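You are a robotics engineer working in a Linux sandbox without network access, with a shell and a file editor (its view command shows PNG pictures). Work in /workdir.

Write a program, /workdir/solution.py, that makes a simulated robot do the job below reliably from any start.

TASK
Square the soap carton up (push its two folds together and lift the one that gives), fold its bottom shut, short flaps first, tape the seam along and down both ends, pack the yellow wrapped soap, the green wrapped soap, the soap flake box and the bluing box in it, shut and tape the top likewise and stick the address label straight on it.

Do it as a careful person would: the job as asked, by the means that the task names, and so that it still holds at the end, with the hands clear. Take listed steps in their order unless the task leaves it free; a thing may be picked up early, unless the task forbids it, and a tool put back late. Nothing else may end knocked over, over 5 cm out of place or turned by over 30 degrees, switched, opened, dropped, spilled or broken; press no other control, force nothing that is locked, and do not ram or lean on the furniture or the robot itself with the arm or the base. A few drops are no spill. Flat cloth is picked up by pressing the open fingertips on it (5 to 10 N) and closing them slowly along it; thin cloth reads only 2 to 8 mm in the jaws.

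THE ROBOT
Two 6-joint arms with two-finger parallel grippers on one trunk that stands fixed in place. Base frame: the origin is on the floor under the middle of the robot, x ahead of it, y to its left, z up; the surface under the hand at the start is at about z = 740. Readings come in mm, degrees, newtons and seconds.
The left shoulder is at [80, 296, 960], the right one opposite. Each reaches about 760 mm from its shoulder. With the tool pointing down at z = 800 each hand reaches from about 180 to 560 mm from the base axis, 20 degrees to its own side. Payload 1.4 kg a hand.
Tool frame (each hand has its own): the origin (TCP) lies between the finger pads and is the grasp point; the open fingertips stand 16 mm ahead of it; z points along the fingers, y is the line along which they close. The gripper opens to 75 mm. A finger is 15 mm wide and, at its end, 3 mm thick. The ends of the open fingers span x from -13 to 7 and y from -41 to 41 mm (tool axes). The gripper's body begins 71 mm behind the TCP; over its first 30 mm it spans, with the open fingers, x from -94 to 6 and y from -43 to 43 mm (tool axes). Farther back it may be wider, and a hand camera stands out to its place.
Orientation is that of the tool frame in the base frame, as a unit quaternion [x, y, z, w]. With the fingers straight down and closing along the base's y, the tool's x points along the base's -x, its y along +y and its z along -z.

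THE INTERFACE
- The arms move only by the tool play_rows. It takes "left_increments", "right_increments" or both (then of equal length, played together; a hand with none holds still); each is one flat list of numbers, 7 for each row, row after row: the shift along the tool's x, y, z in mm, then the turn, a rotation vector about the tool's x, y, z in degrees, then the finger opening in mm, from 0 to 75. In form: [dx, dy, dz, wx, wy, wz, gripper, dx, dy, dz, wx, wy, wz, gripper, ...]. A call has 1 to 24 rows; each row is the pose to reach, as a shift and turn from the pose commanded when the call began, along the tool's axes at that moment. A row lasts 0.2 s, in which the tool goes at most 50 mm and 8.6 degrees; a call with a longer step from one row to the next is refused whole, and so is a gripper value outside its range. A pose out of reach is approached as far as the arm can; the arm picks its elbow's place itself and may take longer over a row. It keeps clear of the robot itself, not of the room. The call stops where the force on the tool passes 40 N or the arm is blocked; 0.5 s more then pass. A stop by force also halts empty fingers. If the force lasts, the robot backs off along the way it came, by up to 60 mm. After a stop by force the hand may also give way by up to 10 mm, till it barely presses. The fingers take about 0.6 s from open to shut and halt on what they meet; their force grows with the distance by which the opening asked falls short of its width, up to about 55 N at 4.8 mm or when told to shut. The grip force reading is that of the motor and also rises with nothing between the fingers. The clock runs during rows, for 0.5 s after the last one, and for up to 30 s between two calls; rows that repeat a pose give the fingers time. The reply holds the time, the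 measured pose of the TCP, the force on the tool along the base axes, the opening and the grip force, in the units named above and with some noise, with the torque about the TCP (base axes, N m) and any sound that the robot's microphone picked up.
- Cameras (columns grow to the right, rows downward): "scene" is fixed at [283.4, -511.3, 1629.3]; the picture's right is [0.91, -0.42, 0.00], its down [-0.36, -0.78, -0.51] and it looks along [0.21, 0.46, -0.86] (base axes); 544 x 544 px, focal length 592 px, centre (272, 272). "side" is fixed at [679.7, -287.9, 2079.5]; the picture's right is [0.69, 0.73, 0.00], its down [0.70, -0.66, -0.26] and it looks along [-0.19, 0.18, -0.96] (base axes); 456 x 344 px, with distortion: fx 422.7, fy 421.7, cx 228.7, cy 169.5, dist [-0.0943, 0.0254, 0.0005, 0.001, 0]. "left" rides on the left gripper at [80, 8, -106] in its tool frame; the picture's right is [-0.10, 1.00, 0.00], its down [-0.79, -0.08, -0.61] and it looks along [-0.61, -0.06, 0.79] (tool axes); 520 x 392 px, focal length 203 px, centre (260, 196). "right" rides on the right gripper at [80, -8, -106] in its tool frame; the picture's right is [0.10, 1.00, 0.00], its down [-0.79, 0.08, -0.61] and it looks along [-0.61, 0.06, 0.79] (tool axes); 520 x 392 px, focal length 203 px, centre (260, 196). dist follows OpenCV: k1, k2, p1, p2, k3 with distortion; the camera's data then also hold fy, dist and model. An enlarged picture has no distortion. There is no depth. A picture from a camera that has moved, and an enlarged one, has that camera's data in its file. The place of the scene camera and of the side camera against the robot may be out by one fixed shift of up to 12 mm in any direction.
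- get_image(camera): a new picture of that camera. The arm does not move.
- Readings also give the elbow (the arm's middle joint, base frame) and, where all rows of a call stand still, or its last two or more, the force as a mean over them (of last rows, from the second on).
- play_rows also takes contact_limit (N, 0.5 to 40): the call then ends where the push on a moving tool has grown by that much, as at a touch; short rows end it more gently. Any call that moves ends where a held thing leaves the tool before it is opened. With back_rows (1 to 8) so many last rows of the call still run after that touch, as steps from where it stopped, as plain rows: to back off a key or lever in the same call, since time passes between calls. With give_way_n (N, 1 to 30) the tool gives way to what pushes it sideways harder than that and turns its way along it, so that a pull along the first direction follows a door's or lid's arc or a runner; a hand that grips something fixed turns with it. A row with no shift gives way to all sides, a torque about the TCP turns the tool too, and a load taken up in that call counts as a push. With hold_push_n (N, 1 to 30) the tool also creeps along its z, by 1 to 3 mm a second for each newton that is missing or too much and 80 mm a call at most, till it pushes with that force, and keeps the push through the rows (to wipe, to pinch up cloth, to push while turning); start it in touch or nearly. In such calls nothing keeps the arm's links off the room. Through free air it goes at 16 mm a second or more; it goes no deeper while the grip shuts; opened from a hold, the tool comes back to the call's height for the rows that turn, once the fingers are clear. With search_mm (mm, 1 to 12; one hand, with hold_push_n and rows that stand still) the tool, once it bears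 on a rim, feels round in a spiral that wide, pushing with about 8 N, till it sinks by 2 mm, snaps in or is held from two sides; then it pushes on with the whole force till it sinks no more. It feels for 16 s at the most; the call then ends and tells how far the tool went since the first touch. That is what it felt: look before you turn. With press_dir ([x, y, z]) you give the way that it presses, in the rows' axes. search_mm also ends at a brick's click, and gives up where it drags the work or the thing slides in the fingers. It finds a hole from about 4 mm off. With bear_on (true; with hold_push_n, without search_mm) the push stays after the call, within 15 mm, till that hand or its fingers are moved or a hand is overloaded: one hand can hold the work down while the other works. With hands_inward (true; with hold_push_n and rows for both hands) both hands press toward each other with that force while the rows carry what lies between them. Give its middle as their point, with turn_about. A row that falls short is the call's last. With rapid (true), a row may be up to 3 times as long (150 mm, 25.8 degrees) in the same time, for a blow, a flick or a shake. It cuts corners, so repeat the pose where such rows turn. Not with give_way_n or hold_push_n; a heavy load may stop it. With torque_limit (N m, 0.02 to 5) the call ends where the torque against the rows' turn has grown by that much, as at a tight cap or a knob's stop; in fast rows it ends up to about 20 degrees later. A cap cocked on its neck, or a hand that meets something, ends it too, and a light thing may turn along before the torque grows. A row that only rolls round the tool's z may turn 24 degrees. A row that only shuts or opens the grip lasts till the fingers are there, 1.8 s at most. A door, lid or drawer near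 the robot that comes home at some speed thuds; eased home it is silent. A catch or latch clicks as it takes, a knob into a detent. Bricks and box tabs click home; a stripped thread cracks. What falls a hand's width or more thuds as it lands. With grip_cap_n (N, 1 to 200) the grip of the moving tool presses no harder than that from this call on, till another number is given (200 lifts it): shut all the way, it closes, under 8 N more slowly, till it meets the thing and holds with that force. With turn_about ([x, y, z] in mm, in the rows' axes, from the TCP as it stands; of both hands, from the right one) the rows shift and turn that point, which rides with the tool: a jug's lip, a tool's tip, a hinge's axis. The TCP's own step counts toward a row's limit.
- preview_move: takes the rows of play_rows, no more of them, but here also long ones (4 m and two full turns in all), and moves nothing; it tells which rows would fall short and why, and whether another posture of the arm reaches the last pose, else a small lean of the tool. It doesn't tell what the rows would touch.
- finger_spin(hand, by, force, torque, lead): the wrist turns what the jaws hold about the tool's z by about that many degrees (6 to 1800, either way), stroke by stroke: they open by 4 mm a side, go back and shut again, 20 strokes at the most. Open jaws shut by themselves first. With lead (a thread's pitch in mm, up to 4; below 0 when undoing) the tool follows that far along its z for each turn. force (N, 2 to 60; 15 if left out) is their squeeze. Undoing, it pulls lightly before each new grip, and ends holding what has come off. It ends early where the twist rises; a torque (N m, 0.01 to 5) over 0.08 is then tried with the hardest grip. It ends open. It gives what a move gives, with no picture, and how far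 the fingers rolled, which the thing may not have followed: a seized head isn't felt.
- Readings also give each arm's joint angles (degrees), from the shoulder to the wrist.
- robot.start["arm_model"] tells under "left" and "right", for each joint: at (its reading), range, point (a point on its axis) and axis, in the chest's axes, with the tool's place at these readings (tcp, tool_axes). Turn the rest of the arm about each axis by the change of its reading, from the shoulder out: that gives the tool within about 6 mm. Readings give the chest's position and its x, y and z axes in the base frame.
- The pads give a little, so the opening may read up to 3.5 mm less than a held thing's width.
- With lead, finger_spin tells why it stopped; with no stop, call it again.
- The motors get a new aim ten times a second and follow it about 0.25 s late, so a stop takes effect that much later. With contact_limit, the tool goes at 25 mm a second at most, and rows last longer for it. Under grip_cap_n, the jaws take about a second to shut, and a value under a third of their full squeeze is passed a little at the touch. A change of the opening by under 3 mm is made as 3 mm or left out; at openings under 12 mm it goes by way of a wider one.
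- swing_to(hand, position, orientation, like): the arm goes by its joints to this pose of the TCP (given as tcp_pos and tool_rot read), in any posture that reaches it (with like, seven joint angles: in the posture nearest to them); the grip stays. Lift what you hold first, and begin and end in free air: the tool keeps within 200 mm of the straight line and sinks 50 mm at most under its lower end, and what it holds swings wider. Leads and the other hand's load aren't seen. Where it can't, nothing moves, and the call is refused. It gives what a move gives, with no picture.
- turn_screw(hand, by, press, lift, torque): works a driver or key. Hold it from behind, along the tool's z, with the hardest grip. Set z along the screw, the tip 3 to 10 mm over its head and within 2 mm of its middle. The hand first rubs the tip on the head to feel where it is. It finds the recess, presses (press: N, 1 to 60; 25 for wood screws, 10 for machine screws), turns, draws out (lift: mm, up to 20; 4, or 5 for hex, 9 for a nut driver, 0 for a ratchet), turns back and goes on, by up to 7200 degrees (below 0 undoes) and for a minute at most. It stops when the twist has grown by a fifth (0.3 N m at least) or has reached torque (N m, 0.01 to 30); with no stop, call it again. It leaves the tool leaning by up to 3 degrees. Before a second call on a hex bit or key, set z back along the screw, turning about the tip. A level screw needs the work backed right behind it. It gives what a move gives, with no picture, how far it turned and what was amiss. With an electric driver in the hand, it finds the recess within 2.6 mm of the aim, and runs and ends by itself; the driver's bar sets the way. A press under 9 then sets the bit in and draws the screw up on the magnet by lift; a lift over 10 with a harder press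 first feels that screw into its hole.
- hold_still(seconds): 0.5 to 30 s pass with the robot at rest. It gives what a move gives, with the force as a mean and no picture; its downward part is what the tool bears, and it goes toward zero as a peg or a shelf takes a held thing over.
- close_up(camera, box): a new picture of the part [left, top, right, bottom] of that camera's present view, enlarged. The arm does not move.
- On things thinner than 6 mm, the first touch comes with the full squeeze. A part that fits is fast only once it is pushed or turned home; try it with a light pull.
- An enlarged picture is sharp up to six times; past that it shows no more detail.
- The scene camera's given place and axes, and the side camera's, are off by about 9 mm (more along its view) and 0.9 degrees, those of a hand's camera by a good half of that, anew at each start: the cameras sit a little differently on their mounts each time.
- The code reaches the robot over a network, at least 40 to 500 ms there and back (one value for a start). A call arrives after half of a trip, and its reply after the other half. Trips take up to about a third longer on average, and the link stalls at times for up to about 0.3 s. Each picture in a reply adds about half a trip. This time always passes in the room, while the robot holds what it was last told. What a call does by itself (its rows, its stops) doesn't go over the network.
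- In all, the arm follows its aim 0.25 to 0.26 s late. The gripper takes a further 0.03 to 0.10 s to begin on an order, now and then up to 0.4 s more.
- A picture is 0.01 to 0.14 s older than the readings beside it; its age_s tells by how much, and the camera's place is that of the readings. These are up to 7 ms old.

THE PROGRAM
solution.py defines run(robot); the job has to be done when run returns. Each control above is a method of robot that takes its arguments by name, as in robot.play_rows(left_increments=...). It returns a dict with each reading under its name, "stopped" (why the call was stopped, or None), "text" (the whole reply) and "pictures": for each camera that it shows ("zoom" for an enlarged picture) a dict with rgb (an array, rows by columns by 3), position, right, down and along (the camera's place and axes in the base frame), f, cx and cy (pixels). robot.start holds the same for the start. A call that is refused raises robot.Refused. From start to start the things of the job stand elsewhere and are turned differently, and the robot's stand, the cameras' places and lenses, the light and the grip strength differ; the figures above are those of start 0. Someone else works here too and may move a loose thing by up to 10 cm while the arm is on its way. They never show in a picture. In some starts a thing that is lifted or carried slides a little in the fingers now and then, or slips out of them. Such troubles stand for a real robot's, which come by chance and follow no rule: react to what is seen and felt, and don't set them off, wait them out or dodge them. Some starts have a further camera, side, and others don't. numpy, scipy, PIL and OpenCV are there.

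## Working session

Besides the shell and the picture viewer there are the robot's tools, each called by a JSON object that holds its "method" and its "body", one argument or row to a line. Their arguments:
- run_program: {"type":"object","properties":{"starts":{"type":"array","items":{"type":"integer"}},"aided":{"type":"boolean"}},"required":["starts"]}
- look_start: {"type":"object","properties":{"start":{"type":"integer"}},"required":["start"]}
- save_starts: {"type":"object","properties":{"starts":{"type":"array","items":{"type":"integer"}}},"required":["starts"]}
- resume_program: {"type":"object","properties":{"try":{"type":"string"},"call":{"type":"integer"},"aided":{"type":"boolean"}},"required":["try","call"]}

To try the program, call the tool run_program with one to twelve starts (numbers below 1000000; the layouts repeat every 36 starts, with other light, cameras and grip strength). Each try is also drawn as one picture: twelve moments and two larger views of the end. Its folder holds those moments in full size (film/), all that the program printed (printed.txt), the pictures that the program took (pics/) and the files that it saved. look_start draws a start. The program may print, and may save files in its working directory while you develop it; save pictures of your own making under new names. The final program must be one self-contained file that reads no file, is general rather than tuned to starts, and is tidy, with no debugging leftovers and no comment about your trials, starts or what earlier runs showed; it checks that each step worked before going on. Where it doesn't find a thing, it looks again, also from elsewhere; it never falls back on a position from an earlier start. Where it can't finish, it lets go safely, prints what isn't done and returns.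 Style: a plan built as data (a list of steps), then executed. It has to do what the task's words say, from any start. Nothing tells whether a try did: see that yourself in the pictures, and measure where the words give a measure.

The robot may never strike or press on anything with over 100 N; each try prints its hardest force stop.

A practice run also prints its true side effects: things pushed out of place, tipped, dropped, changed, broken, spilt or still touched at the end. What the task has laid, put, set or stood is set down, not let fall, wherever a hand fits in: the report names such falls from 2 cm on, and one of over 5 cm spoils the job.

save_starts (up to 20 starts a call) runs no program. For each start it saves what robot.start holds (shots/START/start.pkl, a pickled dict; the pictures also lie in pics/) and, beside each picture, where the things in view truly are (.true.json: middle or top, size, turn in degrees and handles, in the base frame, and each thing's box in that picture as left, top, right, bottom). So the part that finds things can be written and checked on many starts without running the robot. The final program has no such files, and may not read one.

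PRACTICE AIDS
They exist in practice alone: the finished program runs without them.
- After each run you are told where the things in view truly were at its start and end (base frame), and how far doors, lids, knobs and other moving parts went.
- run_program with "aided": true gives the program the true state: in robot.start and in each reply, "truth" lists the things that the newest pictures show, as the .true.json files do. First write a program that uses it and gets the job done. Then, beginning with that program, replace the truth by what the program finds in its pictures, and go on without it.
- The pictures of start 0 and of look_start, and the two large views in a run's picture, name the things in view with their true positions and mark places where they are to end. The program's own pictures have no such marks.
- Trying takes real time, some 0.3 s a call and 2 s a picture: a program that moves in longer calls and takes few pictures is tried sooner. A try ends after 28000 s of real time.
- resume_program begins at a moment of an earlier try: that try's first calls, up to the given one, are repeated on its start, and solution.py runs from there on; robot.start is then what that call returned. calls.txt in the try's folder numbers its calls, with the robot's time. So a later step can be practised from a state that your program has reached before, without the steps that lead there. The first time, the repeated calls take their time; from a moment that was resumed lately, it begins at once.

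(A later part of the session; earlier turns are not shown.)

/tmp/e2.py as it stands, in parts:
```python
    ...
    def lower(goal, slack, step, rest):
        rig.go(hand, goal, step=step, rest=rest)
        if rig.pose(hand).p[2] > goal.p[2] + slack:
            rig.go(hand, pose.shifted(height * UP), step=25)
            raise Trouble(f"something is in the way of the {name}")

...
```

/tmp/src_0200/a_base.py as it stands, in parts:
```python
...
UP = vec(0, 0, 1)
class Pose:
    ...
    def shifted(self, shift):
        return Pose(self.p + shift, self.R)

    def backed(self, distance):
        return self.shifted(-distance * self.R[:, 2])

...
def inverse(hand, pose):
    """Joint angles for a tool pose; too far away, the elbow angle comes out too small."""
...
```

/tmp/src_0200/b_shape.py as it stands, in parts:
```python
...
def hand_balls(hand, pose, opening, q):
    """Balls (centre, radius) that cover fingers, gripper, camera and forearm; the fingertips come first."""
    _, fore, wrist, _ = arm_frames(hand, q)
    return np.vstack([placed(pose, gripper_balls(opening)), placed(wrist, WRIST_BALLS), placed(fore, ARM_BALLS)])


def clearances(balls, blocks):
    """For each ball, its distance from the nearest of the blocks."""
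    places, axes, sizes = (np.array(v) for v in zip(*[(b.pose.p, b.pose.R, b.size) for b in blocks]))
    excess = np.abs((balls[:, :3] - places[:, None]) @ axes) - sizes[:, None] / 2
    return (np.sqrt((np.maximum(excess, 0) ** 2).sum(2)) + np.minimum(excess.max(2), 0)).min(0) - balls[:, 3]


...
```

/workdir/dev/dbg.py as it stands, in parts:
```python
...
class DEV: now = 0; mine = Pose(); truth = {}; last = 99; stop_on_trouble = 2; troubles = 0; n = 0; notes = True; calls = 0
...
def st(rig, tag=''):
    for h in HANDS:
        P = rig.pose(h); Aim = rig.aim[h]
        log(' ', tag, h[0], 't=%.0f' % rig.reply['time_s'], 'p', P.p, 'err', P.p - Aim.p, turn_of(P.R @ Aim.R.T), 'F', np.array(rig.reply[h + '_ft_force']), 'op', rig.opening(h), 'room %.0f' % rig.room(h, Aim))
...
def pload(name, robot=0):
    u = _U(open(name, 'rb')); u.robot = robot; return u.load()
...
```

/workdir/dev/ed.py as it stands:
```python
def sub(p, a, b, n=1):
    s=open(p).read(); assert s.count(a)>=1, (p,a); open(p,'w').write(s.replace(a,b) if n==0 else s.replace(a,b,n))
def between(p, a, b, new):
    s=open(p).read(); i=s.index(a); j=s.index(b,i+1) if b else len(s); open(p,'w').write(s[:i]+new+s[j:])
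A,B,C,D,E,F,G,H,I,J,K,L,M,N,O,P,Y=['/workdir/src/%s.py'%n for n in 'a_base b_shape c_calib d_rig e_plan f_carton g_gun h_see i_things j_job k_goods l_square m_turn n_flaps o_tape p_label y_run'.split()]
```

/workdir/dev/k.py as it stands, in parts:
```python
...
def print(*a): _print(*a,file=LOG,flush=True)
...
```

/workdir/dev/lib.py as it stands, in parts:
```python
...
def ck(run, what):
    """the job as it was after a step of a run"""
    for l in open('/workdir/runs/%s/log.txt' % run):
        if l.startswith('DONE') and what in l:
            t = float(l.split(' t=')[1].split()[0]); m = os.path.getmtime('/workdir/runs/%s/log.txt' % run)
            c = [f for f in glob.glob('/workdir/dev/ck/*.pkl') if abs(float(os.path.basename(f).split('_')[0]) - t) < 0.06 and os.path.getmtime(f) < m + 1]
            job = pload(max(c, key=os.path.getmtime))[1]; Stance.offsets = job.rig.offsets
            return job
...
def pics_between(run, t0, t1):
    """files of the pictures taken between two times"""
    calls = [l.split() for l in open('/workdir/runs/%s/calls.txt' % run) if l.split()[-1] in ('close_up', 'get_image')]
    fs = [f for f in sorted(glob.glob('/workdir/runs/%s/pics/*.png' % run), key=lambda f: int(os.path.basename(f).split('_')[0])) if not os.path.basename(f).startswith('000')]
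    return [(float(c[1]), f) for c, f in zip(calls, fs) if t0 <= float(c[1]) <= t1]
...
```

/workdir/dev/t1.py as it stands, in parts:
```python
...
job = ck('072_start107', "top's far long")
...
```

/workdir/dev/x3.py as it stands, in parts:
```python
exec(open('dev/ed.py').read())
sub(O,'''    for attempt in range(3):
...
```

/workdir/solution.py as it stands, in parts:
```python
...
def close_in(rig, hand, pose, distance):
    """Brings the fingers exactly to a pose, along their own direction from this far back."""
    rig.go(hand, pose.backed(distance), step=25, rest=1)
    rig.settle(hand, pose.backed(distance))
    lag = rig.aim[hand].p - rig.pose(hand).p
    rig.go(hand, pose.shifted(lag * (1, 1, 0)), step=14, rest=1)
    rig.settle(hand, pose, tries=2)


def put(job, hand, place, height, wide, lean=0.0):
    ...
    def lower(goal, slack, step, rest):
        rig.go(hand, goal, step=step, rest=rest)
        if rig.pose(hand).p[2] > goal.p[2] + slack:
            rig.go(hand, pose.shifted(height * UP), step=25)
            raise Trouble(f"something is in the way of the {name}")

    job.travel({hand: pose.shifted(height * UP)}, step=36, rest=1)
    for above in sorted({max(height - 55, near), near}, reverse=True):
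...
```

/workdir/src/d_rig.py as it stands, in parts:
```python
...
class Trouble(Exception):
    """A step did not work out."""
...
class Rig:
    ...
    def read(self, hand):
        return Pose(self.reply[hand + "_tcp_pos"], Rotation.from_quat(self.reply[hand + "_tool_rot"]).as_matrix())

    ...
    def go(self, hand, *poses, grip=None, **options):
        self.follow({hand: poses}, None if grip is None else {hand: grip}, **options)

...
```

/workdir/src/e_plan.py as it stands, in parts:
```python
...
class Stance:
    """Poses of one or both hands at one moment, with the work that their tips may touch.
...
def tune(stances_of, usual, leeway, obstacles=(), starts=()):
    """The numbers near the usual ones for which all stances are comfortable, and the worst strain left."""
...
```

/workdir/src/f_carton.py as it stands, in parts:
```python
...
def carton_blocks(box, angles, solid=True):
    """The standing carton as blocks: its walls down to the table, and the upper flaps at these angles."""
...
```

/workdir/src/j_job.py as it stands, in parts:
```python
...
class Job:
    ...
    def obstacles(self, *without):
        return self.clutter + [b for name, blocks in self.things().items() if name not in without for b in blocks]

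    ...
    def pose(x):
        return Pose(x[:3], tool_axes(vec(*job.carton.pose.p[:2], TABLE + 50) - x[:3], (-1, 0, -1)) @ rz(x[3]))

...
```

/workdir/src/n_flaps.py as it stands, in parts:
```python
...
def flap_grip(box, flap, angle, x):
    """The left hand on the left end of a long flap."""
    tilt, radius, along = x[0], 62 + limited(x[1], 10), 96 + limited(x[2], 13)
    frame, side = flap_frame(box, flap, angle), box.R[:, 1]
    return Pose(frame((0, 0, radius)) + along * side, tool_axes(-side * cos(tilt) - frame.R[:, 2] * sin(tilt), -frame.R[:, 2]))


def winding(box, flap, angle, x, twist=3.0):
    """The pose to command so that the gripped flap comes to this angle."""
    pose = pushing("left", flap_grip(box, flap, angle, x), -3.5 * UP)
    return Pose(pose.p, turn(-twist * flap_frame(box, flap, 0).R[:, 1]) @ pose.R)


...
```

```bash
cd /workdir; W=170 dev/lg 078 158 "make room" | grep -v "^  gun\|^ gun\|pinch\|misses\|crease\|grip \|_carton\|LAG\|on top\|slid l\|put r" | sed -n 38,200p | awk '/--- 4 /{skip=1} /--- 12/{skip=0} !skip' | head -60
```

```text
 slid r t=239 p [593 -58.1 755.2] err [12.5 -0.1 13 ] [0.2 -3.7 -1.2] F [4.3 3.1 -0.1] op 0.0 room 50
 v0242_thing m=0.25 sr [615.9 -53.7 759 ] moved 29 24.9 soap flake box err [-17.7 2.8 -7 ] 25.1 tilt 90
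 searched soap flake box 0.7110288647548739
 slide soap f left [-60 103.9 0 ] [66.9 -42.9 -15.2] 68.6 1.2
 slide soap f right [-60 103.9 0 ] [-93.5 27.8 -8.1] 68.6 0.0
 v0262_thing m=0.66 sr [636 -58.2 766 ] moved 2 1.6 soap flake box err [2.4 -1.7 0 ] -1.7 tilt 90
 slid r t=275 p [567.5 46.1 806.3] err [22.7 2.4 31.3] [2.2 -5.3 -1.6] F [-2.7 -5 3.8] op 0.0 room 13
 v0277_thing m=0.61 sr [578.9 49.2 766 ] moved 9 3.2 soap flake box err [3.6 1.8 0 ] -2.6 tilt 90
 slide soap f left [0 45 0] [35.6 -26.1 -15 ] 53.0 0.0
 v0286_thing m=0.76 sl [575.9 46.2 766 ] moved 4 2.4 soap flake box err [0.6 -1.2 0 ] -0.2 tilt 90
 slid r t=295 p [314.2 -383.2 995.9] err [-3.3 0.5 -0.4] [0.2 0.2 -0.2] F [2.4 0.5 0.7] op 0.0 room 17
 v0297_thing m=0.72 sl [578.1 83.9 766 ] moved 4 0.0 soap flake box err [1.2 -0.5 0 ] -0.2 tilt 90
 slide soap f left [-15.5 58 0 ] [23.7 -11.6 -26.5] 17.8 0.3
 slide soap f right [-15.5 58 0 ] [-101 38.7 -8.4] 17.8 0.0
 v0308_thing m=0.72 sr [578.8 83.9 766 ] moved 1 0.8 soap flake box err [2 -0.5 0 ] -1.0 tilt 90
 slid r t=319 p [552.2 140.6 805 ] err [23.9 5.4 36.8] [3.5 -5.5 -2 ] F [-4.9 -5.7 5.2] op 0.0 room 12
 v0321_thing m=0.53 sr [568.4 143.3 766 ] moved 9 0.8 soap flake box err [6.6 1.6 0 ] -1.2 tilt 90
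 slide soap f left [-27.2 101.4 0 ] [-0 0 -21.5] 2.1 0.0
 v0330_thing m=0.76 sl [563.4 141.8 766 ] moved 5 0.8 soap flake box err [1.6 0.1 0 ] -0.4 tilt 90
 slid r t=343 p [315.9 -383.3 995.1] err [-1.7 0.3 -1.2] [0.1 0.2 -0.3] F [1.4 0.1 1.7] op 0.0 room 17
 v0345_thing m=0.78 sl [542.1 234.7 766 ] moved 6 0.8 soap flake box err [0.8 0.7 0 ] -0.6 tilt 90
 v0353_thing m=0.82 sl [542.1 234.7 766 ] moved 0 0.0 soap flake box err [0.8 0.7 0 ] -0.6 tilt 90
 put l t=372 p [367.5 230.2 793.1] err [-1.4 -1.6 33.2] [-2.8 0.1 -0.5] F [-4.2 5.3 25 ] op 37.1 room 41
DONE 3 bring the goods within reach call 199 t=377.2 real 851 cpu 133
--- 12 pack the yellow wrapped soap
 v0780_thing m=0.05 sl [461 181.2 759 ] moved 13 24.1 bluing box err [-40.1 80.6 -4 ] 5.9 tilt 90
 searched yellow wrapped soap 0.14785723967513112
TROUBLE pack the yellow wrapped soap the yellow wrapped soap is not to be seen [('pack', 1798), ('hand_over', 1776), ('shift_good', 1766), ('pick', 1613), ('still_there',
 l t=801 p [356.8 92 988.8] err [-0.2 -0.8 -2.7] [0.1 0.2 -0.3] F [3.2 -1.9 1 ] op 74.9 room 10
 r t=801 p [355.4 -92.2 988.5] err [-1.6 0.6 -2.9] [-0.4 0.1 0 ] F [3.2 1 0.2] op 74.6 room 13
 v0827_thing m=0.05 sl [461 180.5 759 ] moved 14 24.9 bluing box err [-40.1 79.8 -4 ] 6.7 tilt 90
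 searched yellow wrapped soap 0.14277421556400857
TROUBLE pack the yellow wrapped soap the yellow wrapped soap is not to be seen [('pack', 1798), ('hand_over', 1776), ('shift_good', 1766), ('pick', 1613), ('still_there',
 l t=850 p [356 91.8 989.9] err [-1 -1 -1.6] [0.1 0.2 -0.4] F [1.9 -1 0.4] op 74.9 room 10
 r t=850 p [354.8 -92.8 989.6] err [-2.2 0 -1.8] [-0.2 0.2 0.3] F [4 0 0.8] op 74.6 room 13
 v0876_thing m=0.20 sl [433 214.5 759 ] moved 34 9.0 soap flake box err [64.7 -19.4 -7 ] -89.2 tilt 90
 searched yellow wrapped soap 0.15628394914954793
TROUBLE pack the yellow wrapped soap the yellow wrapped soap is not to be seen [('pack', 1798), ('hand_over', 1776), ('shift_good', 1766), ('pick', 1613), ('still_there',
 l t=897 p [355.6 92.6 990 ] err [-1.4 -0.2 -1.4] [0.2 0.5 -0.4] F [1.9 -0.2 0.5] op 74.9 room 10
 r t=897 p [354.1 -93.3 988.8] err [-2.9 -0.5 -2.6] [-0.4 0.3 0.3] F [1.3 0.4 0.3] op 74.6 room 13
 v0923_thing m=0.05 sl [461 181.2 759 ] moved 13 23.3 bluing box err [-40.1 80.6 -4 ] 5.1 tilt 90
 searched yellow wrapped soap 0.1085724802618797
TROUBLE pack the yellow wrapped soap the yellow wrapped soap is not to be seen [('pack', 1798), ('hand_over', 1776), ('shift_good', 1766), ('pick', 1613), ('still_there',
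 l t=944 p [355.4 92.5 989.8] err [-1.6 -0.3 -1.6] [0.1 0.3 -0.3] F [2.7 -1.3 -0.4] op 74.9 room 10
 r t=944 p [353.2 -93.8 989.5] err [-3.8 -1 -1.9] [-0.5 0.5 -0.2] F [4 1.5 0.2] op 74.6 room 13
```

```bash
cd /workdir; export OMP_NUM_THREADS=1; ls runs/078_start158/film; python3 - <<'EOF'
exec(open('/workdir/dev/lib.py').read())
for t,f in pics_between('078_start158',255,400): print(t,os.path.basename(f),end='; ')
import re
for f in sorted(glob.glob('runs/078_start158/v0[0-4]*.pkl')):
    d=pload(f); T=d['truth']
    print(os.path.basename(f)[:11],[(k[:9],np.round(t['centre']).astype(int).tolist(),round(t.get('yaw',0)),t.get('tilt')) for k,t in T.items() if t['name']=='wrapped soap'])
EOF
```

```text
00_0s.png
01_61s.png
02_103s.png
03_154s.png
04_217s.png
05_292s.png
06_374s.png
07_524s.png
08_723s.png
09_829s.png
10_885s.png
11_959s.png
263.0 155_zoom.png; 263.2 156_zoom.png; 277.4 166_zoom.png; 277.5 167_zoom.png; 286.6 169_zoom.png; 286.7 170_zoom.png; 297.9 178_zoom.png; 298.1 179_zoom.png; 308.6 182_zoom.png; 308.8 183_zoom.png; 321.4 191_zoom.png; 321.6 192_zoom.png; 330.9 195_zoom.png; 331.0 196_zoom.png; 345.9 206_zoom.png; 346.1 207_zoom.png; 353.6 210_zoom.png; 353.8 211_zoom.png; 381.6 229_zoom.png; 381.8 230_left.png; 382.0 231_right.png; 397.7 238_zoom.png; v0060_carto [('wrapped s', [460, 193, 759], -18, 0), ('wrapped s', [633, 198, 759], -158, 0)]
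v0070_carto [('wrapped s', [460, 193, 759], -18, 0), ('wrapped s', [633, 198, 759], -158, 0)]
v0088_thing [('wrapped s', [460, 193, 759], -18, 0), ('wrapped s', [633, 198, 759], -158, 0)]
v0101_thing [('wrapped s', [460, 193, 759], -18, 0), ('wrapped s', [633, 198, 759], -158, 0)]
v0117_thing [('wrapped s', [460, 193, 759], -18, 0), ('wrapped s', [633, 198, 759], -158, 0)]
v0130_thing [('wrapped s', [460, 193, 759], -18, 0), ('wrapped s', [633, 198, 759], -158, 0)]
v0143_thing [('wrapped s', [460, 193, 759], -18, 0), ('wrapped s', [633, 198, 759], -158, 0)]
v0180_thing [('wrapped s', [460, 193, 759], -18, 0), ('wrapped s', [633, 198, 759], -158, 0)]
v0193_thing [('wrapped s', [460, 193, 759], -18, 0), ('wrapped s', [633, 198, 759], -158, 0)]
v0201_thing [('wrapped s', [460, 193, 759], -18, 0), ('wrapped s', [633, 198, 759], -158, 0)]
v0216_thing [('wrapped s', [460, 193, 759], -18, 0), ('wrapped s', [633, 198, 759], -158, 0)]
v0228_thing [('wrapped s', [460, 193, 759], -18, 0), ('wrapped s', [633, 198, 759], -158, 0)]
v0242_thing [('wrapped s', [460, 193, 759], -18, 0), ('wrapped s', [633, 198, 759], -158, 0)]
v0262_thing [('wrapped s', [460, 193, 759], -18, 0), ('wrapped s', [633, 198, 759], -158, 0)]
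v0277_thing [('wrapped s', [460, 193, 759], -18, 0), ('wrapped s', [633, 198, 759], -158, 0)]
v0286_thing [('wrapped s', [460, 193, 759], -18, 0), ('wrapped s', [633, 198, 759], -158, 0)]
v0297_thing [('wrapped s', [460, 193, 759], -18, 0), ('wrapped s', [633, 198, 759], -158, 0)]
v0308_thing [('wrapped s', [460, 193, 759], -18, 0), ('wrapped s', [633, 198, 759], -158, 0)]
v0321_thing [('wrapped s', [460, 193, 759], -18, 0), ('wrapped s', [633, 198, 759], -158, 0)]
v0330_thing [('wrapped s', [460, 193, 759], -18, 0), ('wrapped s', [633, 198, 759], -158, 0)]
v0345_thing [('wrapped s', [460, 193, 759], -18, 0), ('wrapped s', [633, 198, 759], -158, 0)]
v0353_thing [('wrapped s', [460, 193, 759], -18, 0), ('wrapped s', [633, 198, 759], -158, 0)]
v0381_carto [('wrapped s', [633, 198, 759], -158, 0), ('wrapped s', [177, 315, 22], -52, 90)]
v0420_carto [('wrapped s', [633, 198, 759], -158, 0), ('wrapped s', [177, 315, 22], -52, 90)]
v0436_carto [('wrapped s', [633, 198, 759], -158, 0), ('wrapped s', [177, 315, 22], -52, 90)]
v0469_carto [('wrapped s', [633, 198, 759], -158, 0), ('wrapped s', [177, 315, 22], -52, 90)]
v0486_carto [('wrapped s', [633, 198, 759], -158, 0), ('wrapped s', [177, 315, 22], -52, 90)]
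```

```bash
cd /workdir; export OMP_NUM_THREADS=1; grep -m1 table runs/078_start158/log.txt | cut -c1-250; awk '$2>352 && $2<382' runs/078_start158/calls.txt | cut -c1-100; python3 - <<'EOF'
import cv2,numpy as np
a=cv2.imread('/workdir/runs/078_start158/film/06_374s.png'); b=cv2.imread('/workdir/runs/078_start158/film/05_292s.png'); print(a.shape)
cv2.imwrite('/workdir/dev/t.png',cv2.resize(np.hstack([b,a]),None,fx=1100/(2*a.shape[1]),fy=1100/(2*a.shape[1]),interpolation=cv2.INTER_AREA))
EOF
```

```text
  table 327.5 342.5 carton [ 501.5 -177.9  740. ] -3.7 gun [ 687.1 -627.5  769. ] 9 label [686.   80.5 815. ] {'bluin': [606.0, 105.0], 'green': [632.0, 198.0], 'soap ': [728.0, -50.0], 'yello': [460.0, 194.0]}
182 353.5 s play_rows
183 353.6 s close_up
184 353.8 s close_up
185 356.2 s play_rows
186 357.2 s play_rows
187 358.2 s play_rows
188 359.2 s play_rows
189 360.6 s play_rows
190 363.9 s play_rows
191 365.8 s play_rows
192 368.1 s play_rows
193 369.1 s play_rows
194 370.1 s play_rows
195 372.1 s play_rows
196 373.7 s play_rows
197 375.1 s play_rows
198 376.1 s play_rows
199 377.2 s hold_still
200 381.5 s play_rows
201 381.6 s close_up
202 381.8 s get_image
(400, 640, 3)
```

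View /workdir/dev/t.png

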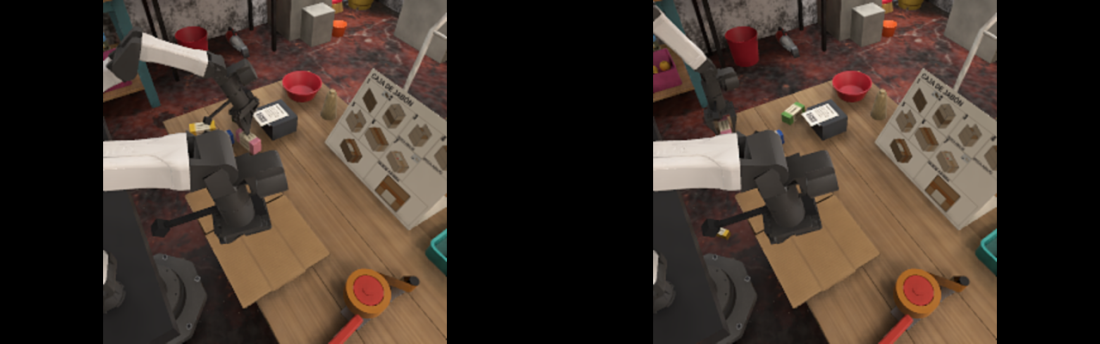

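```bash
cd /workdir; python3 - <<'EOF'
exec(open('dev/ed.py').read())
sub(K,'''            rig.go(hand, pose.shifted(height * UP), step=25)
            raise Trouble(f"something is in the way of the {name}")
''','''            rig.go(hand, pose.shifted(height * UP), step=25)
            job.lost.update(dict.fromkeys(set(job.goods) - {name}))
            raise Trouble(f"something is in the way of the {name}")
''')
sub(K,'''    lag = rig.aim[hand].p - rig.pose(hand).p
    lower(pose.shifted(lag * (1, 1, 0) - 2 * UP), 36, 12, 2)
''','''    lag = (rig.aim[hand].p - rig.pose(hand).p) * (1, 1, 0)
    if place is not job.goods[name]:
        lower(pose.shifted(lag + 19 * UP), 10, 12, 2)
        st(rig, 'above')  # DEV
    lower(pose.shifted(lag - 2 * UP), 36, 12, 2)
''')
EOF
W=175 dev/lg 078 175 "fold the top's short" | grep -v "^ gun \(wall\|over\|down\|off\|half\|c0\|c1\|c2\)\|pinch\|misses\|crease\|LAG\| r t=\|^ keep\|^ grip" | sed -e 's/top \[[^]]*\] walls [0-9.]*//' | head -75
```

```text
--- 17 fold the top's short flaps
 v0934_carton m=0.31 slr [413.8 -183.8 792.2] 37.3 moved 2 0.6 err [0.2 -1.2 0.2] 0.3 TRUE [413.5 -182.6 792 ] yaw 37.1  {'ft': -2, 'lb': 99, 'rb': 90}
 131 l t=943 p [319 -117.5 819.6] err [16.7 -21.8 13.7] [-6 -3.8 0.6] F [-1.5 1.7 1.9] op 75.0 room 16
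 131 TRUE [417.8 -187.6 792 ] yaw 37.9  {'bb': 90, 'fb': 90, 'lb': 99, 'lt': 129, 'rt': 2}
 kept at 7.2 -6.3
 kept at 5.1 -5.7
 kept at 0.9 -5.6
 kept l t=957 p [317.7 -116.4 820.8] err [2.2 -0.7 1.8] [-0.3 -0.1 0.2] F [-2.2 3 0 ] op 8.2 room 20
 kept TRUE [419 -191.1 792 ] yaw 37.1  {'ft': -1, 'lb': 99, 'lt': 172, 'rb': 90, 'rt': 100}
 v0969_carton m=0.22 slr [418.8 -191.8 792.2] 36.6 moved 9 0.7 err [-0.1 -0.1 0.2] -0.5 TRUE [418.8 -191.6 792 ] yaw 37.1  {'bb': 90, 'fb': 90, 'ft': -
DONE 17 fold the top's short flaps call 489 t=974.2 real 1632 cpu 196
--- 18 fold the top's far long flap
 v0978_carton m=0.28 slr [421 -197 792.2] 37.2 moved 6 0.6 {'far': -4} err [1.7 -5.2 0.2] 0.2 TRUE [419.3 -191.8 792 ] yaw 37.1  {'bb': 90, 'fb': 90, '
 35 l t=994 p [404.8 -87.7 891.2] err [8.5 -13.5 31.4] [-6 -2.8 0.2] F [-0.3 0.6 6.2] op 2.5 room 41
 35 TRUE [418.8 -193.6 792 ] yaw 37.5  {'bb': 90, 'fb': 90, 'ft': 33, 'lt': 105, 'rt': 100}
 72 l t=1002 p [386.6 -101.8 863.8] err [3.7 -9.5 27.3] [-5.9 -2.3 0.1] F [-0.1 3.1 5.8] op 2.5 room 18
 72 TRUE [418.8 -193.8 792 ] yaw 37.9  {'ft': 69, 'lb': 99, 'lt': 105, 'rb': 90, 'rt': 100}
 released l t=1008 p [339.9 -48.6 899.7] err [-1.1 -0.1 -3.6] [0.8 0.2 -0.1] F [2.2 -3.5 -2.3] op 24.6 room 26
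 released TRUE [418.8 -194.1 792 ] yaw 37.9  {'bb': 90, 'fb': 90, 'ft': 39, 'lt': 105, 'rt': 100}
 v1007_carton m=0.26 slr [421.8 -198.5 792.2] 37.5 moved 2 0.3 {'far': 38} err [3 -4.2 0.2] -0.3 TRUE [418.8 -194.3 792 ] yaw 37.9  {'bb': 90, 'fb': 90
DONE 18 fold the top's far long flap call 512 t=1013.4 real 1707 cpu 202
--- 19 fold the top's near long flap
 v1017_carton m=0.33 slr [421 -199.2 792.2] 37.8 moved 1 0.3 {'near': 1} err [2.2 -4.7 0.2] -0.0 TRUE [418.8 -194.6 792 ] yaw 37.9  {'bb': 90, 'fb': 90
 35 l t=1033 p [316.8 -147 898.3] err [8.2 -13.3 31.6] [-4.9 -4.5 -0.3] F [-0.4 -2.8 3.5] op 2.7 room 39
 35 TRUE [418.8 -194.6 792 ] yaw 37.9  {'bb': 90, 'bt': 32, 'fb': 90, 'ft': 39, 'lt': 105, 'rt': 100}
 unkept l t=1036 p [316 -146.6 898.5] err [7.4 -13 31.8] [-5 -4.6 -0.9] F [1.3 -2.8 5.1] op 2.7 room 39
 unkept TRUE [417.1 -196.1 792.2] yaw 36.3  {'bb': 90, 'bt': 32, 'ft': 39, 'lb': 99, 'lt': 105, 'rt': 86}
 72 l t=1044 p [362.8 -126.3 910.3] err [29.2 -3.6 76 ] [-8.2 -17.1 2.3] F [-5.9 9.3 21.4] op 3.8 room 11
 72 TRUE [447.3 -200.7 826.2] yaw 40.4  {'bb': 90, 'bt': 50, 'ft': 39, 'lb': 99, 'lt': 105, 'rt': 88}
 released l t=1050 p [295.1 -72.7 904.4] err [-2.2 0.8 -4.6] [0.7 0.1 -0.1] F [1.5 -3.1 -1.8] op 24.8 room 22
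 released TRUE [417.6 -196.6 792 ] yaw 33.7  {'bt': 27, 'fb': 90, 'ft': 38, 'lb': 98, 'lt': 105, 'rt': 86}
 v1049_carton m=0.25 slr [418.2 -195.8 792.2] 34.1 moved 4 3.8 {'near': 26} err [0.7 0.8 0.2] -1.3 TRUE [417.6 -196.6 792 ] yaw 35.4  {'bb': 90, 'bt': 
TROUBLE fold the top's near long flap the near flap has sprung back [('fold_long_flap', 2316)]
 l t=1050 p [295.1 -72.7 904.4] err [-2.2 0.8 -4.6] [0.7 0.1 -0.1] F [1.5 -3.1 -1.8] op 24.8 room 22
 v1062_carton m=0.30 slr [417.5 -197.2 792.2] 33.8 moved 2 0.3 err [-0.1 -0.7 0.2] 0.0 TRUE [417.6 -196.6 792 ] yaw 33.7  {'bb': 90, 'bt': 27, 'ft': 38
 v1070_carton m=0.36 slr [417.5 -197.2 792.2] 33.5 moved 0 0.3 {'near': 27} err [-0.1 -0.7 0.2] -0.3 TRUE [417.6 -196.6 792 ] yaw 33.7  {'bb': 90, 'bt'
 35 l t=1088 p [320.4 -137.9 896.4] err [8.5 -12.1 30.8] [-4.9 -4 -0.2] F [1.4 -1.9 4.9] op 2.7 room 36
 35 TRUE [418.1 -196 792 ] yaw 33.4  {'bb': 90, 'bt': 36, 'fb': 90, 'ft': 38, 'lb': 98, 'lt': 105, 'rt': 86}
 72 l t=1096 p [341.3 -123.8 863.6] err [5.4 -6.6 27.3] [-4 -4.4 -0.1] F [-1.9 0.8 5.8] op 2.7 room 11
 72 TRUE [418.6 -194.9 792 ] yaw 33.7  {'bb': 90, 'bt': 72, 'fb': 90, 'ft': 37, 'lb': 98, 'lt': 105, 'rt': 89}
 released l t=1102 p [300.6 -63.2 902.4] err [-1 1.3 -3.5] [0.3 0.8 -0.1] F [1.5 -3.6 -2.2] op 24.8 room 21
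 released TRUE [419.3 -194.6 792 ] yaw 33.7  {'bb': 90, 'bt': 40, 'fb': 90, 'ft': 37, 'lb': 98, 'lt': 105, 'rt': 87}
 v1101_carton m=0.36 slr [419.8 -195 792.2] 33.8 moved 3 0.3 {'near': 40} err [0.5 -0.4 0.2] 0.0 TRUE [419.3 -194.6 792 ] yaw 33.7  {'bb': 90, 'bt': 40
DONE 19 fold the top's near long flap call 568 t=1106.9 real 1853 cpu 217
--- 20 tape the top
 v1111_carton m=0.31 slr [419.8 -195 792.2] 33.5 moved 0 0.3 {'far': 38, 'near': 40} err [0.5 -0.4 0.2] -0.3 TRUE [419.3 -194.6 792 ] yaw 33.7  {'bb': 
 pressed l t=1122 p [368.5 -119.7 859 ] err [35 -49.2 65.9] [-12.5 -9.7 -0.4] F [1.5 -1 15.8] op 54.4 room 58
 pressed TRUE [418.6 -194.6 792 ] yaw 33.7  {'bb': 90, 'bt': 90, 'fb': 90, 'ft': 89, 'lb': 98, 'lt': 105, 'rt': 90}
 v1121_carton m=0.38 slr [419 -195 792.2] 34.4 moved 1 1.0 {'far': 90, 'near': 90} err [0.4 -0.4 0.2] 0.7 TRUE [418.6 -194.6 792 ] yaw 33.7  {'bb': 90,
 far hold [60 40 42 -60] 0.0
 v1134_thing m=0.95 sr [497.2 -613 769 ] moved 4 0.7 red tape gun err [0.1 0.3 0 ] -0.5 tilt 0
 gun ready t=1157 [-1.2 -164.4 -50.8] op 21.8 rrrrrrrrrrs gun err [-26 -3 -2.7] TRUE [418.6 -194.6 792 ] yaw 33.7
 gun mid t=1171 [-4.4 -18.1 6.1] op 21.8 gun err [-27.3 -2.8 -5.5] TRUE [418.6 -194.6 792 ] yaw 33.7
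 gun end t=1187 [-3.7 103.2 8.5] op 21.8 
 gun drop t=1190 [-3.9 153.3 -9.2] op 21.8 
 gun bottom t=1197 [-2 128.1 -60.1] op 21.8 gun err [-27.8 -11.1 1.9] TRUE [417.8 -195.5 792 ] yaw 34.2
 gun cut t=1208 [-6.6 70.6 55.3] op 21.8 gun err [-27.2 -6.4 -3 ] TRUE [417.4 -195.6 792 ] yaw 34.2
 weak 0.25
 v1231_carton m=0.25 slr [417.5 -195.8 792.2] 35.1 moved 2 0.6 err [-0.3 -0.2 0.2] 0.9 TRUE [417.8 -195.6 792 ] yaw 34.2  {'bb': 90, 'bt': 52, 'ft': 53
 tape s [35 49 51 76 61 53 47 25 0 0 -99 -99] l [18 38 38 122 108 71 36 15 -99 -99 2 -1] r [1 1 1 -1 0 0 0 0 -99 -99 -99 -99]
 v1231_carton m=0.30 slr [417.5 -195.8 792.2] 35.1 moved 0 0.0 {'far': 54, 'near': 53} err [-0.3 -0.2 0.2] 0.9 TRUE [417.8 -195.6 792 ] yaw 34.2  {'bb'
TROUBLE tape the top the tape does not run the whole way [('tape', 2596)]
 l t=1232 p [345.7 64.8 1082.4] err [0.7 -0.2 -2.6] [0.3 -0.2 -0 ] F [1.4 -1.8 1.2] op 0.0 room 30
 v1249_carton m=0.30 slr [417.5 -196.5 792.2] 34.8 moved 1 0.3 err [-0.3 -0.9 0.2] 0.5 TRUE [417.8 -195.6 792 ] yaw 34.2  {'bb': 90, 'bt': 52, 'ft': 53
 v1256_carton m=0.37 slr [418.2 -197.2 792.2] 34.4 moved 1 0.3 {'far': 54, 'near': 52} err [0.7 -1.5 0.2] 0.2 TRUE [417.6 -195.7 792 ] yaw 34.2  {'bb':
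 pressed l t=1268 p [360.4 -115 859.1] err [30.1 -42.3 66 ] [-11.2 -8.4 0.3] F [-2.1 4 17.4] op 54.4 room 58
 pressed TRUE [417.6 -195.7 792 ] yaw 34.2  {'bb': 90, 'bt': 90, 'fb': 90, 'ft': 90, 'lb': 98, 'lt': 105, 'rt': 90}
 v1268_carton m=0.38 slr [417.5 -196.5 792.2] 34.8 moved 1 0.3 {'far': 90, 'near': 90} err [-0.1 -0.8 0.2] 0.6 TRUE [417.6 -195.7 792 ] yaw 34.2  {'bb'
 far hold [60 40 42 -60] 0.0
 v1280_thing m=0.90 sr [517 -619.5 769 ] moved 21 5.1 red tape gun err [1 0.4 0 ] -0.6 tilt 0
TROUBLE tape the top the tape gun has been moved [('tape', 2586), ('take_gun', 2395)]
 l t=1281 p [360.3 -115.2 859.1] err [30 -42.5 66 ] [-11.1 -8.3 0.3] F [-2.1 3.2 17 ] op 54.6 room 58
 v1296_carton m=0.27 slr [417.5 -195 792.2] 34.8 moved 2 0.0 err [-0.3 0.6 0.2] 0.6 TRUE [417.8 -195.6 792 ] yaw 34.2  {'bb': 90, 'bt': 52, 'ft': 53, '
 shift gun [232.1 12.8 -1.9 0.4 0 0 0 ] 0.1 [39.6 6 ]
 v1303_thing m=0.53 sr [525.2 -618.8 769 ] moved 8 1.2 red tape gun err [8.8 1.8 0 ] -1.9 tilt 0
```

```bash
cd /workdir; echo "gun x err at ready/mid/bottom:"; for f in runs/07[2-8]_*/log.txt; do grep -E "^  gun (ready|mid|bottom)" $f | sed -E 's/.*gun (ready|mid|bottom) t=[0-9]+ \[ *([-0-9.]+).*gun err \[ *([-0-9.]+).*/\1 \2 \3/' | awk -v f=${f:5:12} '$1=="mid"{printf "%s:%.0f(%.0f) ", substr(f,1,3) substr(f,10,3), $3, $2-$3}'; done | fold -w 200; echo; echo "unkept rt, near at 72:"; for f in runs/07[3-8]_*/log.txt; do grep -A4 "unkept TRUE" $f | grep TRUE | grep -E "unkept|72 TRUE" | python3 -c "
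import sys,re
L=[eval(l[l.rindex('{'):]) for l in sys.stdin if l.strip().endswith('}')]
print('${f:5:3}${f:14:3}',[(d.get('rt'),d.get('bt'),d.get('ft')) for d in L[:2]],end='; ') if L else 0"; done | fold -w 200; grep -n "def gun_model" -A16 src/i_things.py; grep -n "def mask_out" -A16 src/h_see.py src/c_calib.py
```

```text
gun x err at ready/mid/bottom:
072101:4(-3) 072101:4(-1) 072107:2(-6) 072107:-1(-1) 072112:5(-7) 072112:3(-4) 073109:4(-6) 073109:2(-2) 073109:1(-0) 073117:0(0) 073117:0(4) 073118:3(-4) 073118:0(-2) 073119:4(-5) 073119:4(-2) 073119
:5(-3) 073119:6(-2) 073120:4(-3) 073120:4(2) 073121:0(0) 073121:1(-0) 073122:8(-6) 073122:4(1) 074123:1(-2) 074123:2(-1) 074124:0(-0) 074124:-21(21) 074124:3(-3) 074125:-1(-2) 074125:-1(3) 074126:2(-3
) 074126:0(-2) 074129:8(-8) 074129:6(-3) 074130:6(-4) 074130:6(-5) 074131:5(-6) 074132:-2(1) 074133:4(-4) 074133:4(-5) 074134:6(-8) 074134:5(-5) 074134:3(-3) 074134:4(-1) 074134:4(-6) 074134:4(-4) 075
108:4(-5) 075108:5(-5) 075125:0(-1) 075125:-1(2) 075127:4(-6) 075127:2(1) 075131:4(-5) 075131:5(-3) 075134:5(-10) 075134:2(-6) 075134:3(-5) 075135:1(1) 075135:-0(1) 075136:-0(-2) 075136:-0(-1) 075136:
3(-6) 075138:4(-3) 075138:1(-0) 075139:-3(0) 075139:2(-2) 075139:1(-2) 075139:2(-3) 075139:3(-4) 075140:-1(-1) 075140:4(-5) 075140:0(0) 075141:-1(0) 075141:4(-6) 075141:2(-3) 075142:1(-2) 076141:-0(1)
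 077141:1(2) 078146:-0(-1) 078146:1(0) 078147:-3(3) 078147:-6(8) 078149:4(-4) 078149:4(-2) 078150:3(-6) 078150:3(-3) 078152:4(-6) 078152:2(-3) 078158:5(-6) 078164:0(-0) 078164:0(2) 078168:0(-0) 078168
:0(-1) 078173:3(-5) 078173:5(-3) 078175:4(-7) 078175:-27(23) 078175:-1(8) 078175:4(-5) 078178:-3(6) 078178:0(0) 078178:-1(1) 078179:2(-8) 078179:-1(2) 
unkept rt, near at 72:
073109 [(86, 32, 39), (89, 74, 39)]; 073117 [(87, 32, 38), (89, 72, 38)]; 073118 [(87, 32, 40), (89, 71, 40)]; 073119 [(88, 32, 38), (89, 71, 38)]; 073120 [(86, 32, 39), (89, 74, 39)]; 073121 [(88, 31
, 41), (89, 71, 41)]; 073122 [(88, 32, 40), (89, 70, 40)]; 074123 [(86, 31, 37), (89, 73, 37)]; 074124 [(88, 32, 38), (89, 71, 38)]; 074125 [(87, 33, 37), (89, 73, 37)]; 074126 [(88, 32, 36), (89, 69,
 36)]; 074129 [(88, 31, 38), (89, 70, 38)]; 074130 [(86, 32, 38), (89, 72, 38)]; 074133 [(87, 30, 40), (89, 72, 40)]; 074134 [(86, 31, 37), (89, 74, 37)]; 075108 [(88, 32, 38), (89, 70, 38)]; 075125 [
(88, 32, 37), (89, 73, 37)]; 075127 [(86, 31, 39), (89, 69, 39)]; 075131 [(86, 32, 38), (89, 74, 38)]; 075134 [(87, 31, 38), (89, 74, 38)]; 075135 [(87, 31, 38), (89, 73, 38)]; 075136 [(88, 32, 37), (
89, 73, 37)]; 075138 [(88, 32, 38), (89, 50, 38)]; 075139 [(88, 31, 38), (89, 50, 38)]; 075140 [(88, 31, 38), (89, 70, 38)]; 075141 [(86, 31, 38), (89, 72, 38)]; 075142 [(88, 32, 38), (89, 72, 38)]; 0
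78146 [(88, 32, 37), (89, 73, 37)]; 078147 [(87, 32, 37), (89, 74, 37)]; 078149 [(87, 31, 38), (89, 72, 38)]; 078150 [(86, 33, 39), (89, 74, 39)]; 078152 [(88, 32, 40), (89, 75, 40)]; 078164 [(87, 32,
 37), (89, 73, 37)]; 078168 [(86, 32, 39), (89, 73, 39)]; 078173 [(88, 32, 39), (89, 50, 39)]; 078175 [(86, 32, 39), (88, 50, 39)]; 078178 [(88, 32, 37), (89, 70, 37)]; 078179 [(87, 32, 38), (89, 74, 
38)]; 31:def gun_model():
32-    """Its origin is the middle of the roll."""
33-    handle = Block(Pose(vec(-232, HANDLE_Y, 2.5) - ROLL), (129, 20, 27))
34-    model = Model([handle] + [Block(Pose(R=rz(a)), (92, 53, 48)) for a in (0, 60, 120)], 10, [handle])
35-    for centre, radius in ((25 * UP, 54), (25 * UP, 37.5), (25 * UP - ROLL, ROLLER)):
36-        model.add_circle(centre, radius)
37-    model.add_spots("red", 1.5, np.linspace(-183, -70, 9), [HANDLE_Y - ROLL[1]], [16])
38-    model.add_spots("red", 1.0, np.linspace(-183, -70, 5), HANDLE_Y - ROLL[1] + vec(-10, 10), [2])
39-    model.add_spots("red", 1.0, (-20, 0, 20), (-20, 0, 20), [26])
40-    model.add_spots("dark", 1.5, -ROLL[0] + vec(-4, 4), -ROLL[1] + vec(-4, 4), [25])
41-    for a in range(0, 360, 30):
42-        model.add_spots("orange", 1.0, [46 * cos(a)], [46 * sin(a)], [25])
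43-    return model
44-
45-
46-def wall_frames(wall):
47-    """For each wall, its middle with x pointing out of it; wall is the angle between near and left wall."""
src/c_calib.py:26:    def mask_out(self, balls):
src/c_calib.py-27-        """Marks the pixels in which these balls show as not free."""
src/c_calib.py-28-        rows, columns = self.free.shape
src/c_calib.py-29-        rays = self.rays(np.stack(np.meshgrid(np.arange(1.5, columns, 4), np.arange(1.5, rows, 4)), -1))
src/c_calib.py-30-        offsets = balls[:, :3] - self.pose.p
src/c_calib.py-31-        far, radius = np.linalg.norm(offsets, axis=1), balls[:, 3] + 6
src/c_calib.py-32-        tangent = np.where(far > radius + 25, np.sqrt(np.abs(far ** 2 - radius ** 2)), np.inf)
src/c_calib.py-33-        covered = (rays / np.linalg.norm(rays, axis=2, keepdims=True) @ offsets.T > tangent).any(2)
src/c_calib.py-34-        covered = cv2.morphologyEx(covered.astype(np.uint8), cv2.MORPH_CLOSE, np.ones((5, 5)))
src/c_calib.py-35-        self.free = 1 - cv2.resize(covered, (columns, rows), interpolation=cv2.INTER_NEAREST)
src/c_calib.py-36-
src/c_calib.py-37-    def sample(self, image, points, smooth=cv2.INTER_LINEAR):
src/c_calib.py-38-        """Values of an image of this view at a two-dimensional array of points."""
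src/c_calib.py-39-        pixels = np.clip(self.project(points), -1e4, 1e4).astype(np.float32)
src/c_calib.py-40-        return cv2.remap(image, pixels[..., 0], pixels[..., 1], smooth)
src/c_calib.py-41-
src/c_calib.py-42-    def sees(self, points):
```

```bash
cd /workdir; W=130 dev/lg 078 175 "tape gun has been moved" | grep  "^ gun\|TROUBLE\|^ tape\|STOP\|shift\|_thing" | head -24; echo; W=130 dev/lg 078 178 "tape the bottom" | grep  "^ gun\|TROUBLE\|^ tape\|STOP\|shift\|_thing" | head -28
```

```text
TROUBLE tape the top the tape gun has been moved [('tape', 2586), ('take_gun', 2395)]
 shift gun [232.1 12.8 -1.9 0.4 0 0 0 ] 0.1 [39.6 6 ]
 v1303_thing m=0.53 sr [525.2 -618.8 769 ] moved 8 1.2 red tape gun err [8.8 1.8 0 ] -1.9 tilt 0
 v1326_thing m=0.63 sr [491 -600.2 769 ] moved 5 0.4 red tape gun err [1.3 0.4 0 ] -0.3 tilt 0
 v1359_thing m=0.93 sr [490.2 -601 769 ] moved 1 0.4 red tape gun err [0.4 -0.1 0 ] -0.6 tilt 0
 gun ready t=1385 [0.5 -165.4 -48.8] op 21.8 rs gun err [0.6 -2.5 8.3] TRUE [417.3 -195.7 792 ] yaw 34.2
 gun wall t=1389 [0.9 -132.9 -54.6] op 21.8 rs 
 gun over t=1393 [0 -97.2 19.8] op 21.8 
 gun down t=1397 [5.1 -107.9 17.7] op 21.8 
 gun mid t=1399 [6.3 -27.6 17.6] op 21.8 gun err [-1.4 -3.6 5 ] TRUE [417.3 -195.7 792 ] yaw 34.2
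 gun end t=1416 [-4.4 103 18.2] op 21.8 r 
 gun drop t=1418 [-3.1 153 3.6] op 21.8 r 
 gun off t=1420 [1.4 143.1 -3.2] op 21.8 r 
 gun wall2 t=1422 [-1.9 135 -0.8] op 21.8 r 
 gun half t=1424 [1.5 135.6 -30 ] op 21.8 r 
 gun bottom t=1425 [2.2 136.4 -49.3] op 21.8 r gun err [-2.7 -3.5 9.5] TRUE [417.9 -195.6 792 ] yaw 35.0
 gun c0 t=1427 [5.6 149.6 -52.2] op 21.8 r gun err [-2.1 -0.2 10.2] TRUE [417.9 -195.6 792 ] yaw 35.0
 gun c1 t=1429 [2.1 164.2 -46 ] op 21.8 r gun err [-1.5 -4.7 10.7] TRUE [417.9 -195.6 792 ] yaw 35.0
 gun c2 t=1432 [1.7 163.6 -46.1] op 21.8 r gun err [-1.6 -5 10.5] TRUE [417.9 -196.1 792 ] yaw 35.0
 gun cut t=1436 [-1.3 58.2 71.2] op 21.8 r gun err [-1.1 -7.4 7.2] TRUE [417.9 -196.1 792 ] yaw 35.0
 tape s [23 48 53 77 60 51 48 25 1 0 -99 -99] l [18 38 37 121 96 73 35 12 -99 -99 0 1] r [0 0 1 0 0 0 0 0 -99 -99 -99 -99]
TROUBLE tape the top the tape does not run the whole way [('tape', 2596)]
 v1501_thing m=0.93 sr [504.7 -604.7 769 ] moved 15 0.0 red tape gun err [0.9 0.1 0 ] -0.6 tilt 0
 gun ready t=1524 [0.5 -165.2 -48.3] op 21.8 r gun err [5.2 -3.2 -0.1] TRUE [417.7 -196.1 792 ] yaw 35.0

 shift gun [232.2 16.6 -3.5 0 0 0 0 ] 0.2 [28.3 0 ]
 v0354_thing m=0.86 sr [512.5 -616.2 769 ] moved 1 0.0 red tape gun err [-0.5 1.6 0 ] -0.4 tilt 0
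 v0376_thing m=0.81 sr [495.5 -596.2 769 ] moved 2 0.0 red tape gun err [0 1.2 0 ] -0.4 tilt 0
 v0415_thing m=0.92 sr [494.8 -595.5 769 ] moved 1 0.0 red tape gun err [-0.7 1.9 0 ] -0.4 tilt 0
STOP ['stopped in row 5 (right hand): the held thing left the tool; the commanded pose is now the measured one']
TROUBLE tape the bottom stopped: stopped in row 5 (right hand): the held thing left the tool; the commanded pose is now the measur
 v0548_thing m=0.90 sr [491.8 -615.5 769 ] moved 1 0.0 red tape gun err [-0.3 0.9 0 ] -0.5 tilt 0
 gun ready t=572 [-1 -168.4 -52.6] op 21.8 gun err [-2.4 -3.7 4.7] TRUE [464.7 -89.6 876 ] yaw 56.0
 gun wall t=577 [0.5 -134.6 -56.2] op 21.8 
 gun over t=581 [-2.8 -86.3 15.7] op 21.8 rr 
 gun down t=585 [2.7 -107.8 13.3] op 21.8 rr 
 gun mid t=588 [3 -25.4 13.9] op 21.8 rrr gun err [-2.8 -3.5 1.3] TRUE [464.7 -89.6 876 ] yaw 56.0
 gun end t=604 [-2.6 107.7 13.7] op 21.8 rrrrrrrr 
 gun drop t=607 [-7 151.9 -4.4] op 21.8 rrrrrrrrr 
 gun off t=609 [-0.6 139.6 -10.1] op 21.8 rrrrrrrrr 
 gun wall2 t=611 [-7.4 126.1 -7.5] op 21.8 rrrrrrrrr 
 gun half t=613 [-1.1 126.3 -29.5] op 21.8 rrrrrrrrr 
 gun bottom t=614 [-0.6 126.7 -50.5] op 21.8 rrrrrrrrr gun err [-6.5 -7.7 7.2] TRUE [465.1 -89.6 876 ] yaw 56.0
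 gun c0 t=616 [2.1 145.1 -59.3] op 21.8 rrrrrrrrr gun err [-5.8 -4.2 8.1] TRUE [465.1 -89.6 876 ] yaw 56.0
 gun c1 t=619 [2.8 162.9 -50.4] op 21.8 rrrrrrrrr gun err [-4.9 -6.9 8.5] TRUE [465.1 -89.6 876 ] yaw 56.0
 gun c2 t=622 [2.2 162.1 -50.2] op 21.8 rrrrrrrrr gun err [-5.1 -7.4 8.6] TRUE [465.1 -89.6 876 ] yaw 56.0
 gun cut t=626 [0.2 61.9 66.8] op 21.8 rrrrrrrrr gun err [-2.9 -7.2 4.7] TRUE [465.1 -89.6 876 ] yaw 56.0
 tape s [-99 -99 -99 -99 -99 -99 -99 -99 -99 -99 -99 -99] l [49 50 48 47 42 31 20 27 -99 -99 7 2] r [-99 -99 -99 -99 -99 -99 -99 -
TROUBLE tape the bottom the tape does not run the whole way [('tape', 2596)]
 v0743_thing m=0.92 sr [500.5 -620.8 769 ] moved 10 1.1 red tape gun err [0.1 1.4 0 ] -0.7 tilt 0
 gun ready t=770 [1 -165.6 -49.1] op 21.8 rrrrrrrrrs gun err [0.6 -3.5 1.1] TRUE [430.3 -175.4 876 ] yaw 35.6
 gun wall t=774 [1.1 -133.6 -56 ] op 21.8 rrrrrrrrrs 
 gun over t=778 [-7.2 -87.8 12.4] op 21.8 rr 
```

```bash
cd /workdir; export OMP_NUM_THREADS=1 OPENBLAS_NUM_THREADS=1; grep -h "grip near" runs/078_*/log.txt | sort | uniq -c | head -30 | cut -c1-60 | paste - - ; cat > /tmp/t10.py <<'EOF'
exec(open('/workdir/dev/lib.py').read())
for run,step in (('078_start175',"fold the top's far"),('078_start173',"fold the top's far"),('078_start152',"fold the top's far"),('078_start152',"fold the bottom's far")):
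    job=ck(run,step); box=job.carton.pose; flap='near'; start=0
    others = carton_blocks(box, {f: angle for f, angle in job.carton.upper.items() if f != flap}); far=[b for b,f in zip(others,[f for f in job.carton.upper if f!=flap]) if f=='far']
    for mids in ((),(54,64)):
        def stances(x):
            for angle, back, opening in ((start, 50, 30), (start, 0, 30), (35, 0, 4), *[(a,0,4) for a in mids], (x[3], 0, 4), (45, 60, 25)):
                yield Stance({"left": flap_grip(box, flap, angle, x).backed(back)}, others, {"left": opening})
            yield Stance({"left": winding(box, flap, x[3], x)})
        x, left = tune(stances, (20, 0, 0, 74), (15, 3, 2, 1.6), job.obstacles("carton"))
        print(run[-3:],step[9:12],x,round(left,1),[round(clearances(hand_balls('left',P,3,inverse('left',P)),far).min()) for a in (45,50,55,60,65,70) for P in [flap_grip(box,flap,a,x)]])
EOF
python3 /tmp/t10.py
```

```text
      1   grip near [ 4.8  0.   1.  73.5] 1.1	      1   grip near [ 5.8 -0.   1.  73.5] 1.1
     11   grip near [ 6.5  0.2  0.9 73.5] 1.0	      1   grip near [12.6  2.1  5.  69.4] 5.7
      1   grip near [12.8  0.5  5.1 69.7] 5.8	      1   grip near [15.7  6.6  7.1 70.8] 7.2
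      1   grip near [16.7  6.7  7.5 70.9] 7.8	      1   grip near [17.4  6.1  8.8 71.6] 8.1
      1   grip near [18.3  6.9  9.5 72.2] 8.8	      1   grip near [18.9  4.9 10.  72.5] 10.7
      1   grip near [18.9  5.2 10.1 72.9] 10.7	      1   grip near [19.   6.4 10.  72.4] 9.8
      1   grip near [19.2  8.6  9.9 71.3] 9.7	      1   grip near [19.6  7.8 10.3 72. ] 9.8
      1   grip near [19.7  7.3 10.2 72.2] 10.0	      1   grip near [20.1  7.1 10.3 71.8] 10.3
175 top [19.6  7.8 10.3 72. ] 9.8 [18, 7, 1, 2, 1, 2]
175 top [19.1  4.6 12.4 70.9] 9.0 [18, 9, 3, 5, 3, 4]
173 top [19.   6.4 10.  72.4] 9.8 [17, 7, 0, 1, 0, 1]
173 top [18.9  2.7 13.5 71. ] 10.3 [18, 9, 3, 4, 3, 4]
152 top [18.9  5.2 10.1 72.9] 10.7 [17, 7, -1, 0, -1, 0]
152 top [18.9  1.2 14.  71.3] 11.1 [18, 9, 2, 3, 3, 3]
152 bot [ 6.5  0.2  0.9 73.5] 1.0 [20, 13, 9, 10, 9, 10]
152 bot [ 4.7 -0.1  1.  73.4] 1.1 [22, 15, 11, 12, 11, 12]
```

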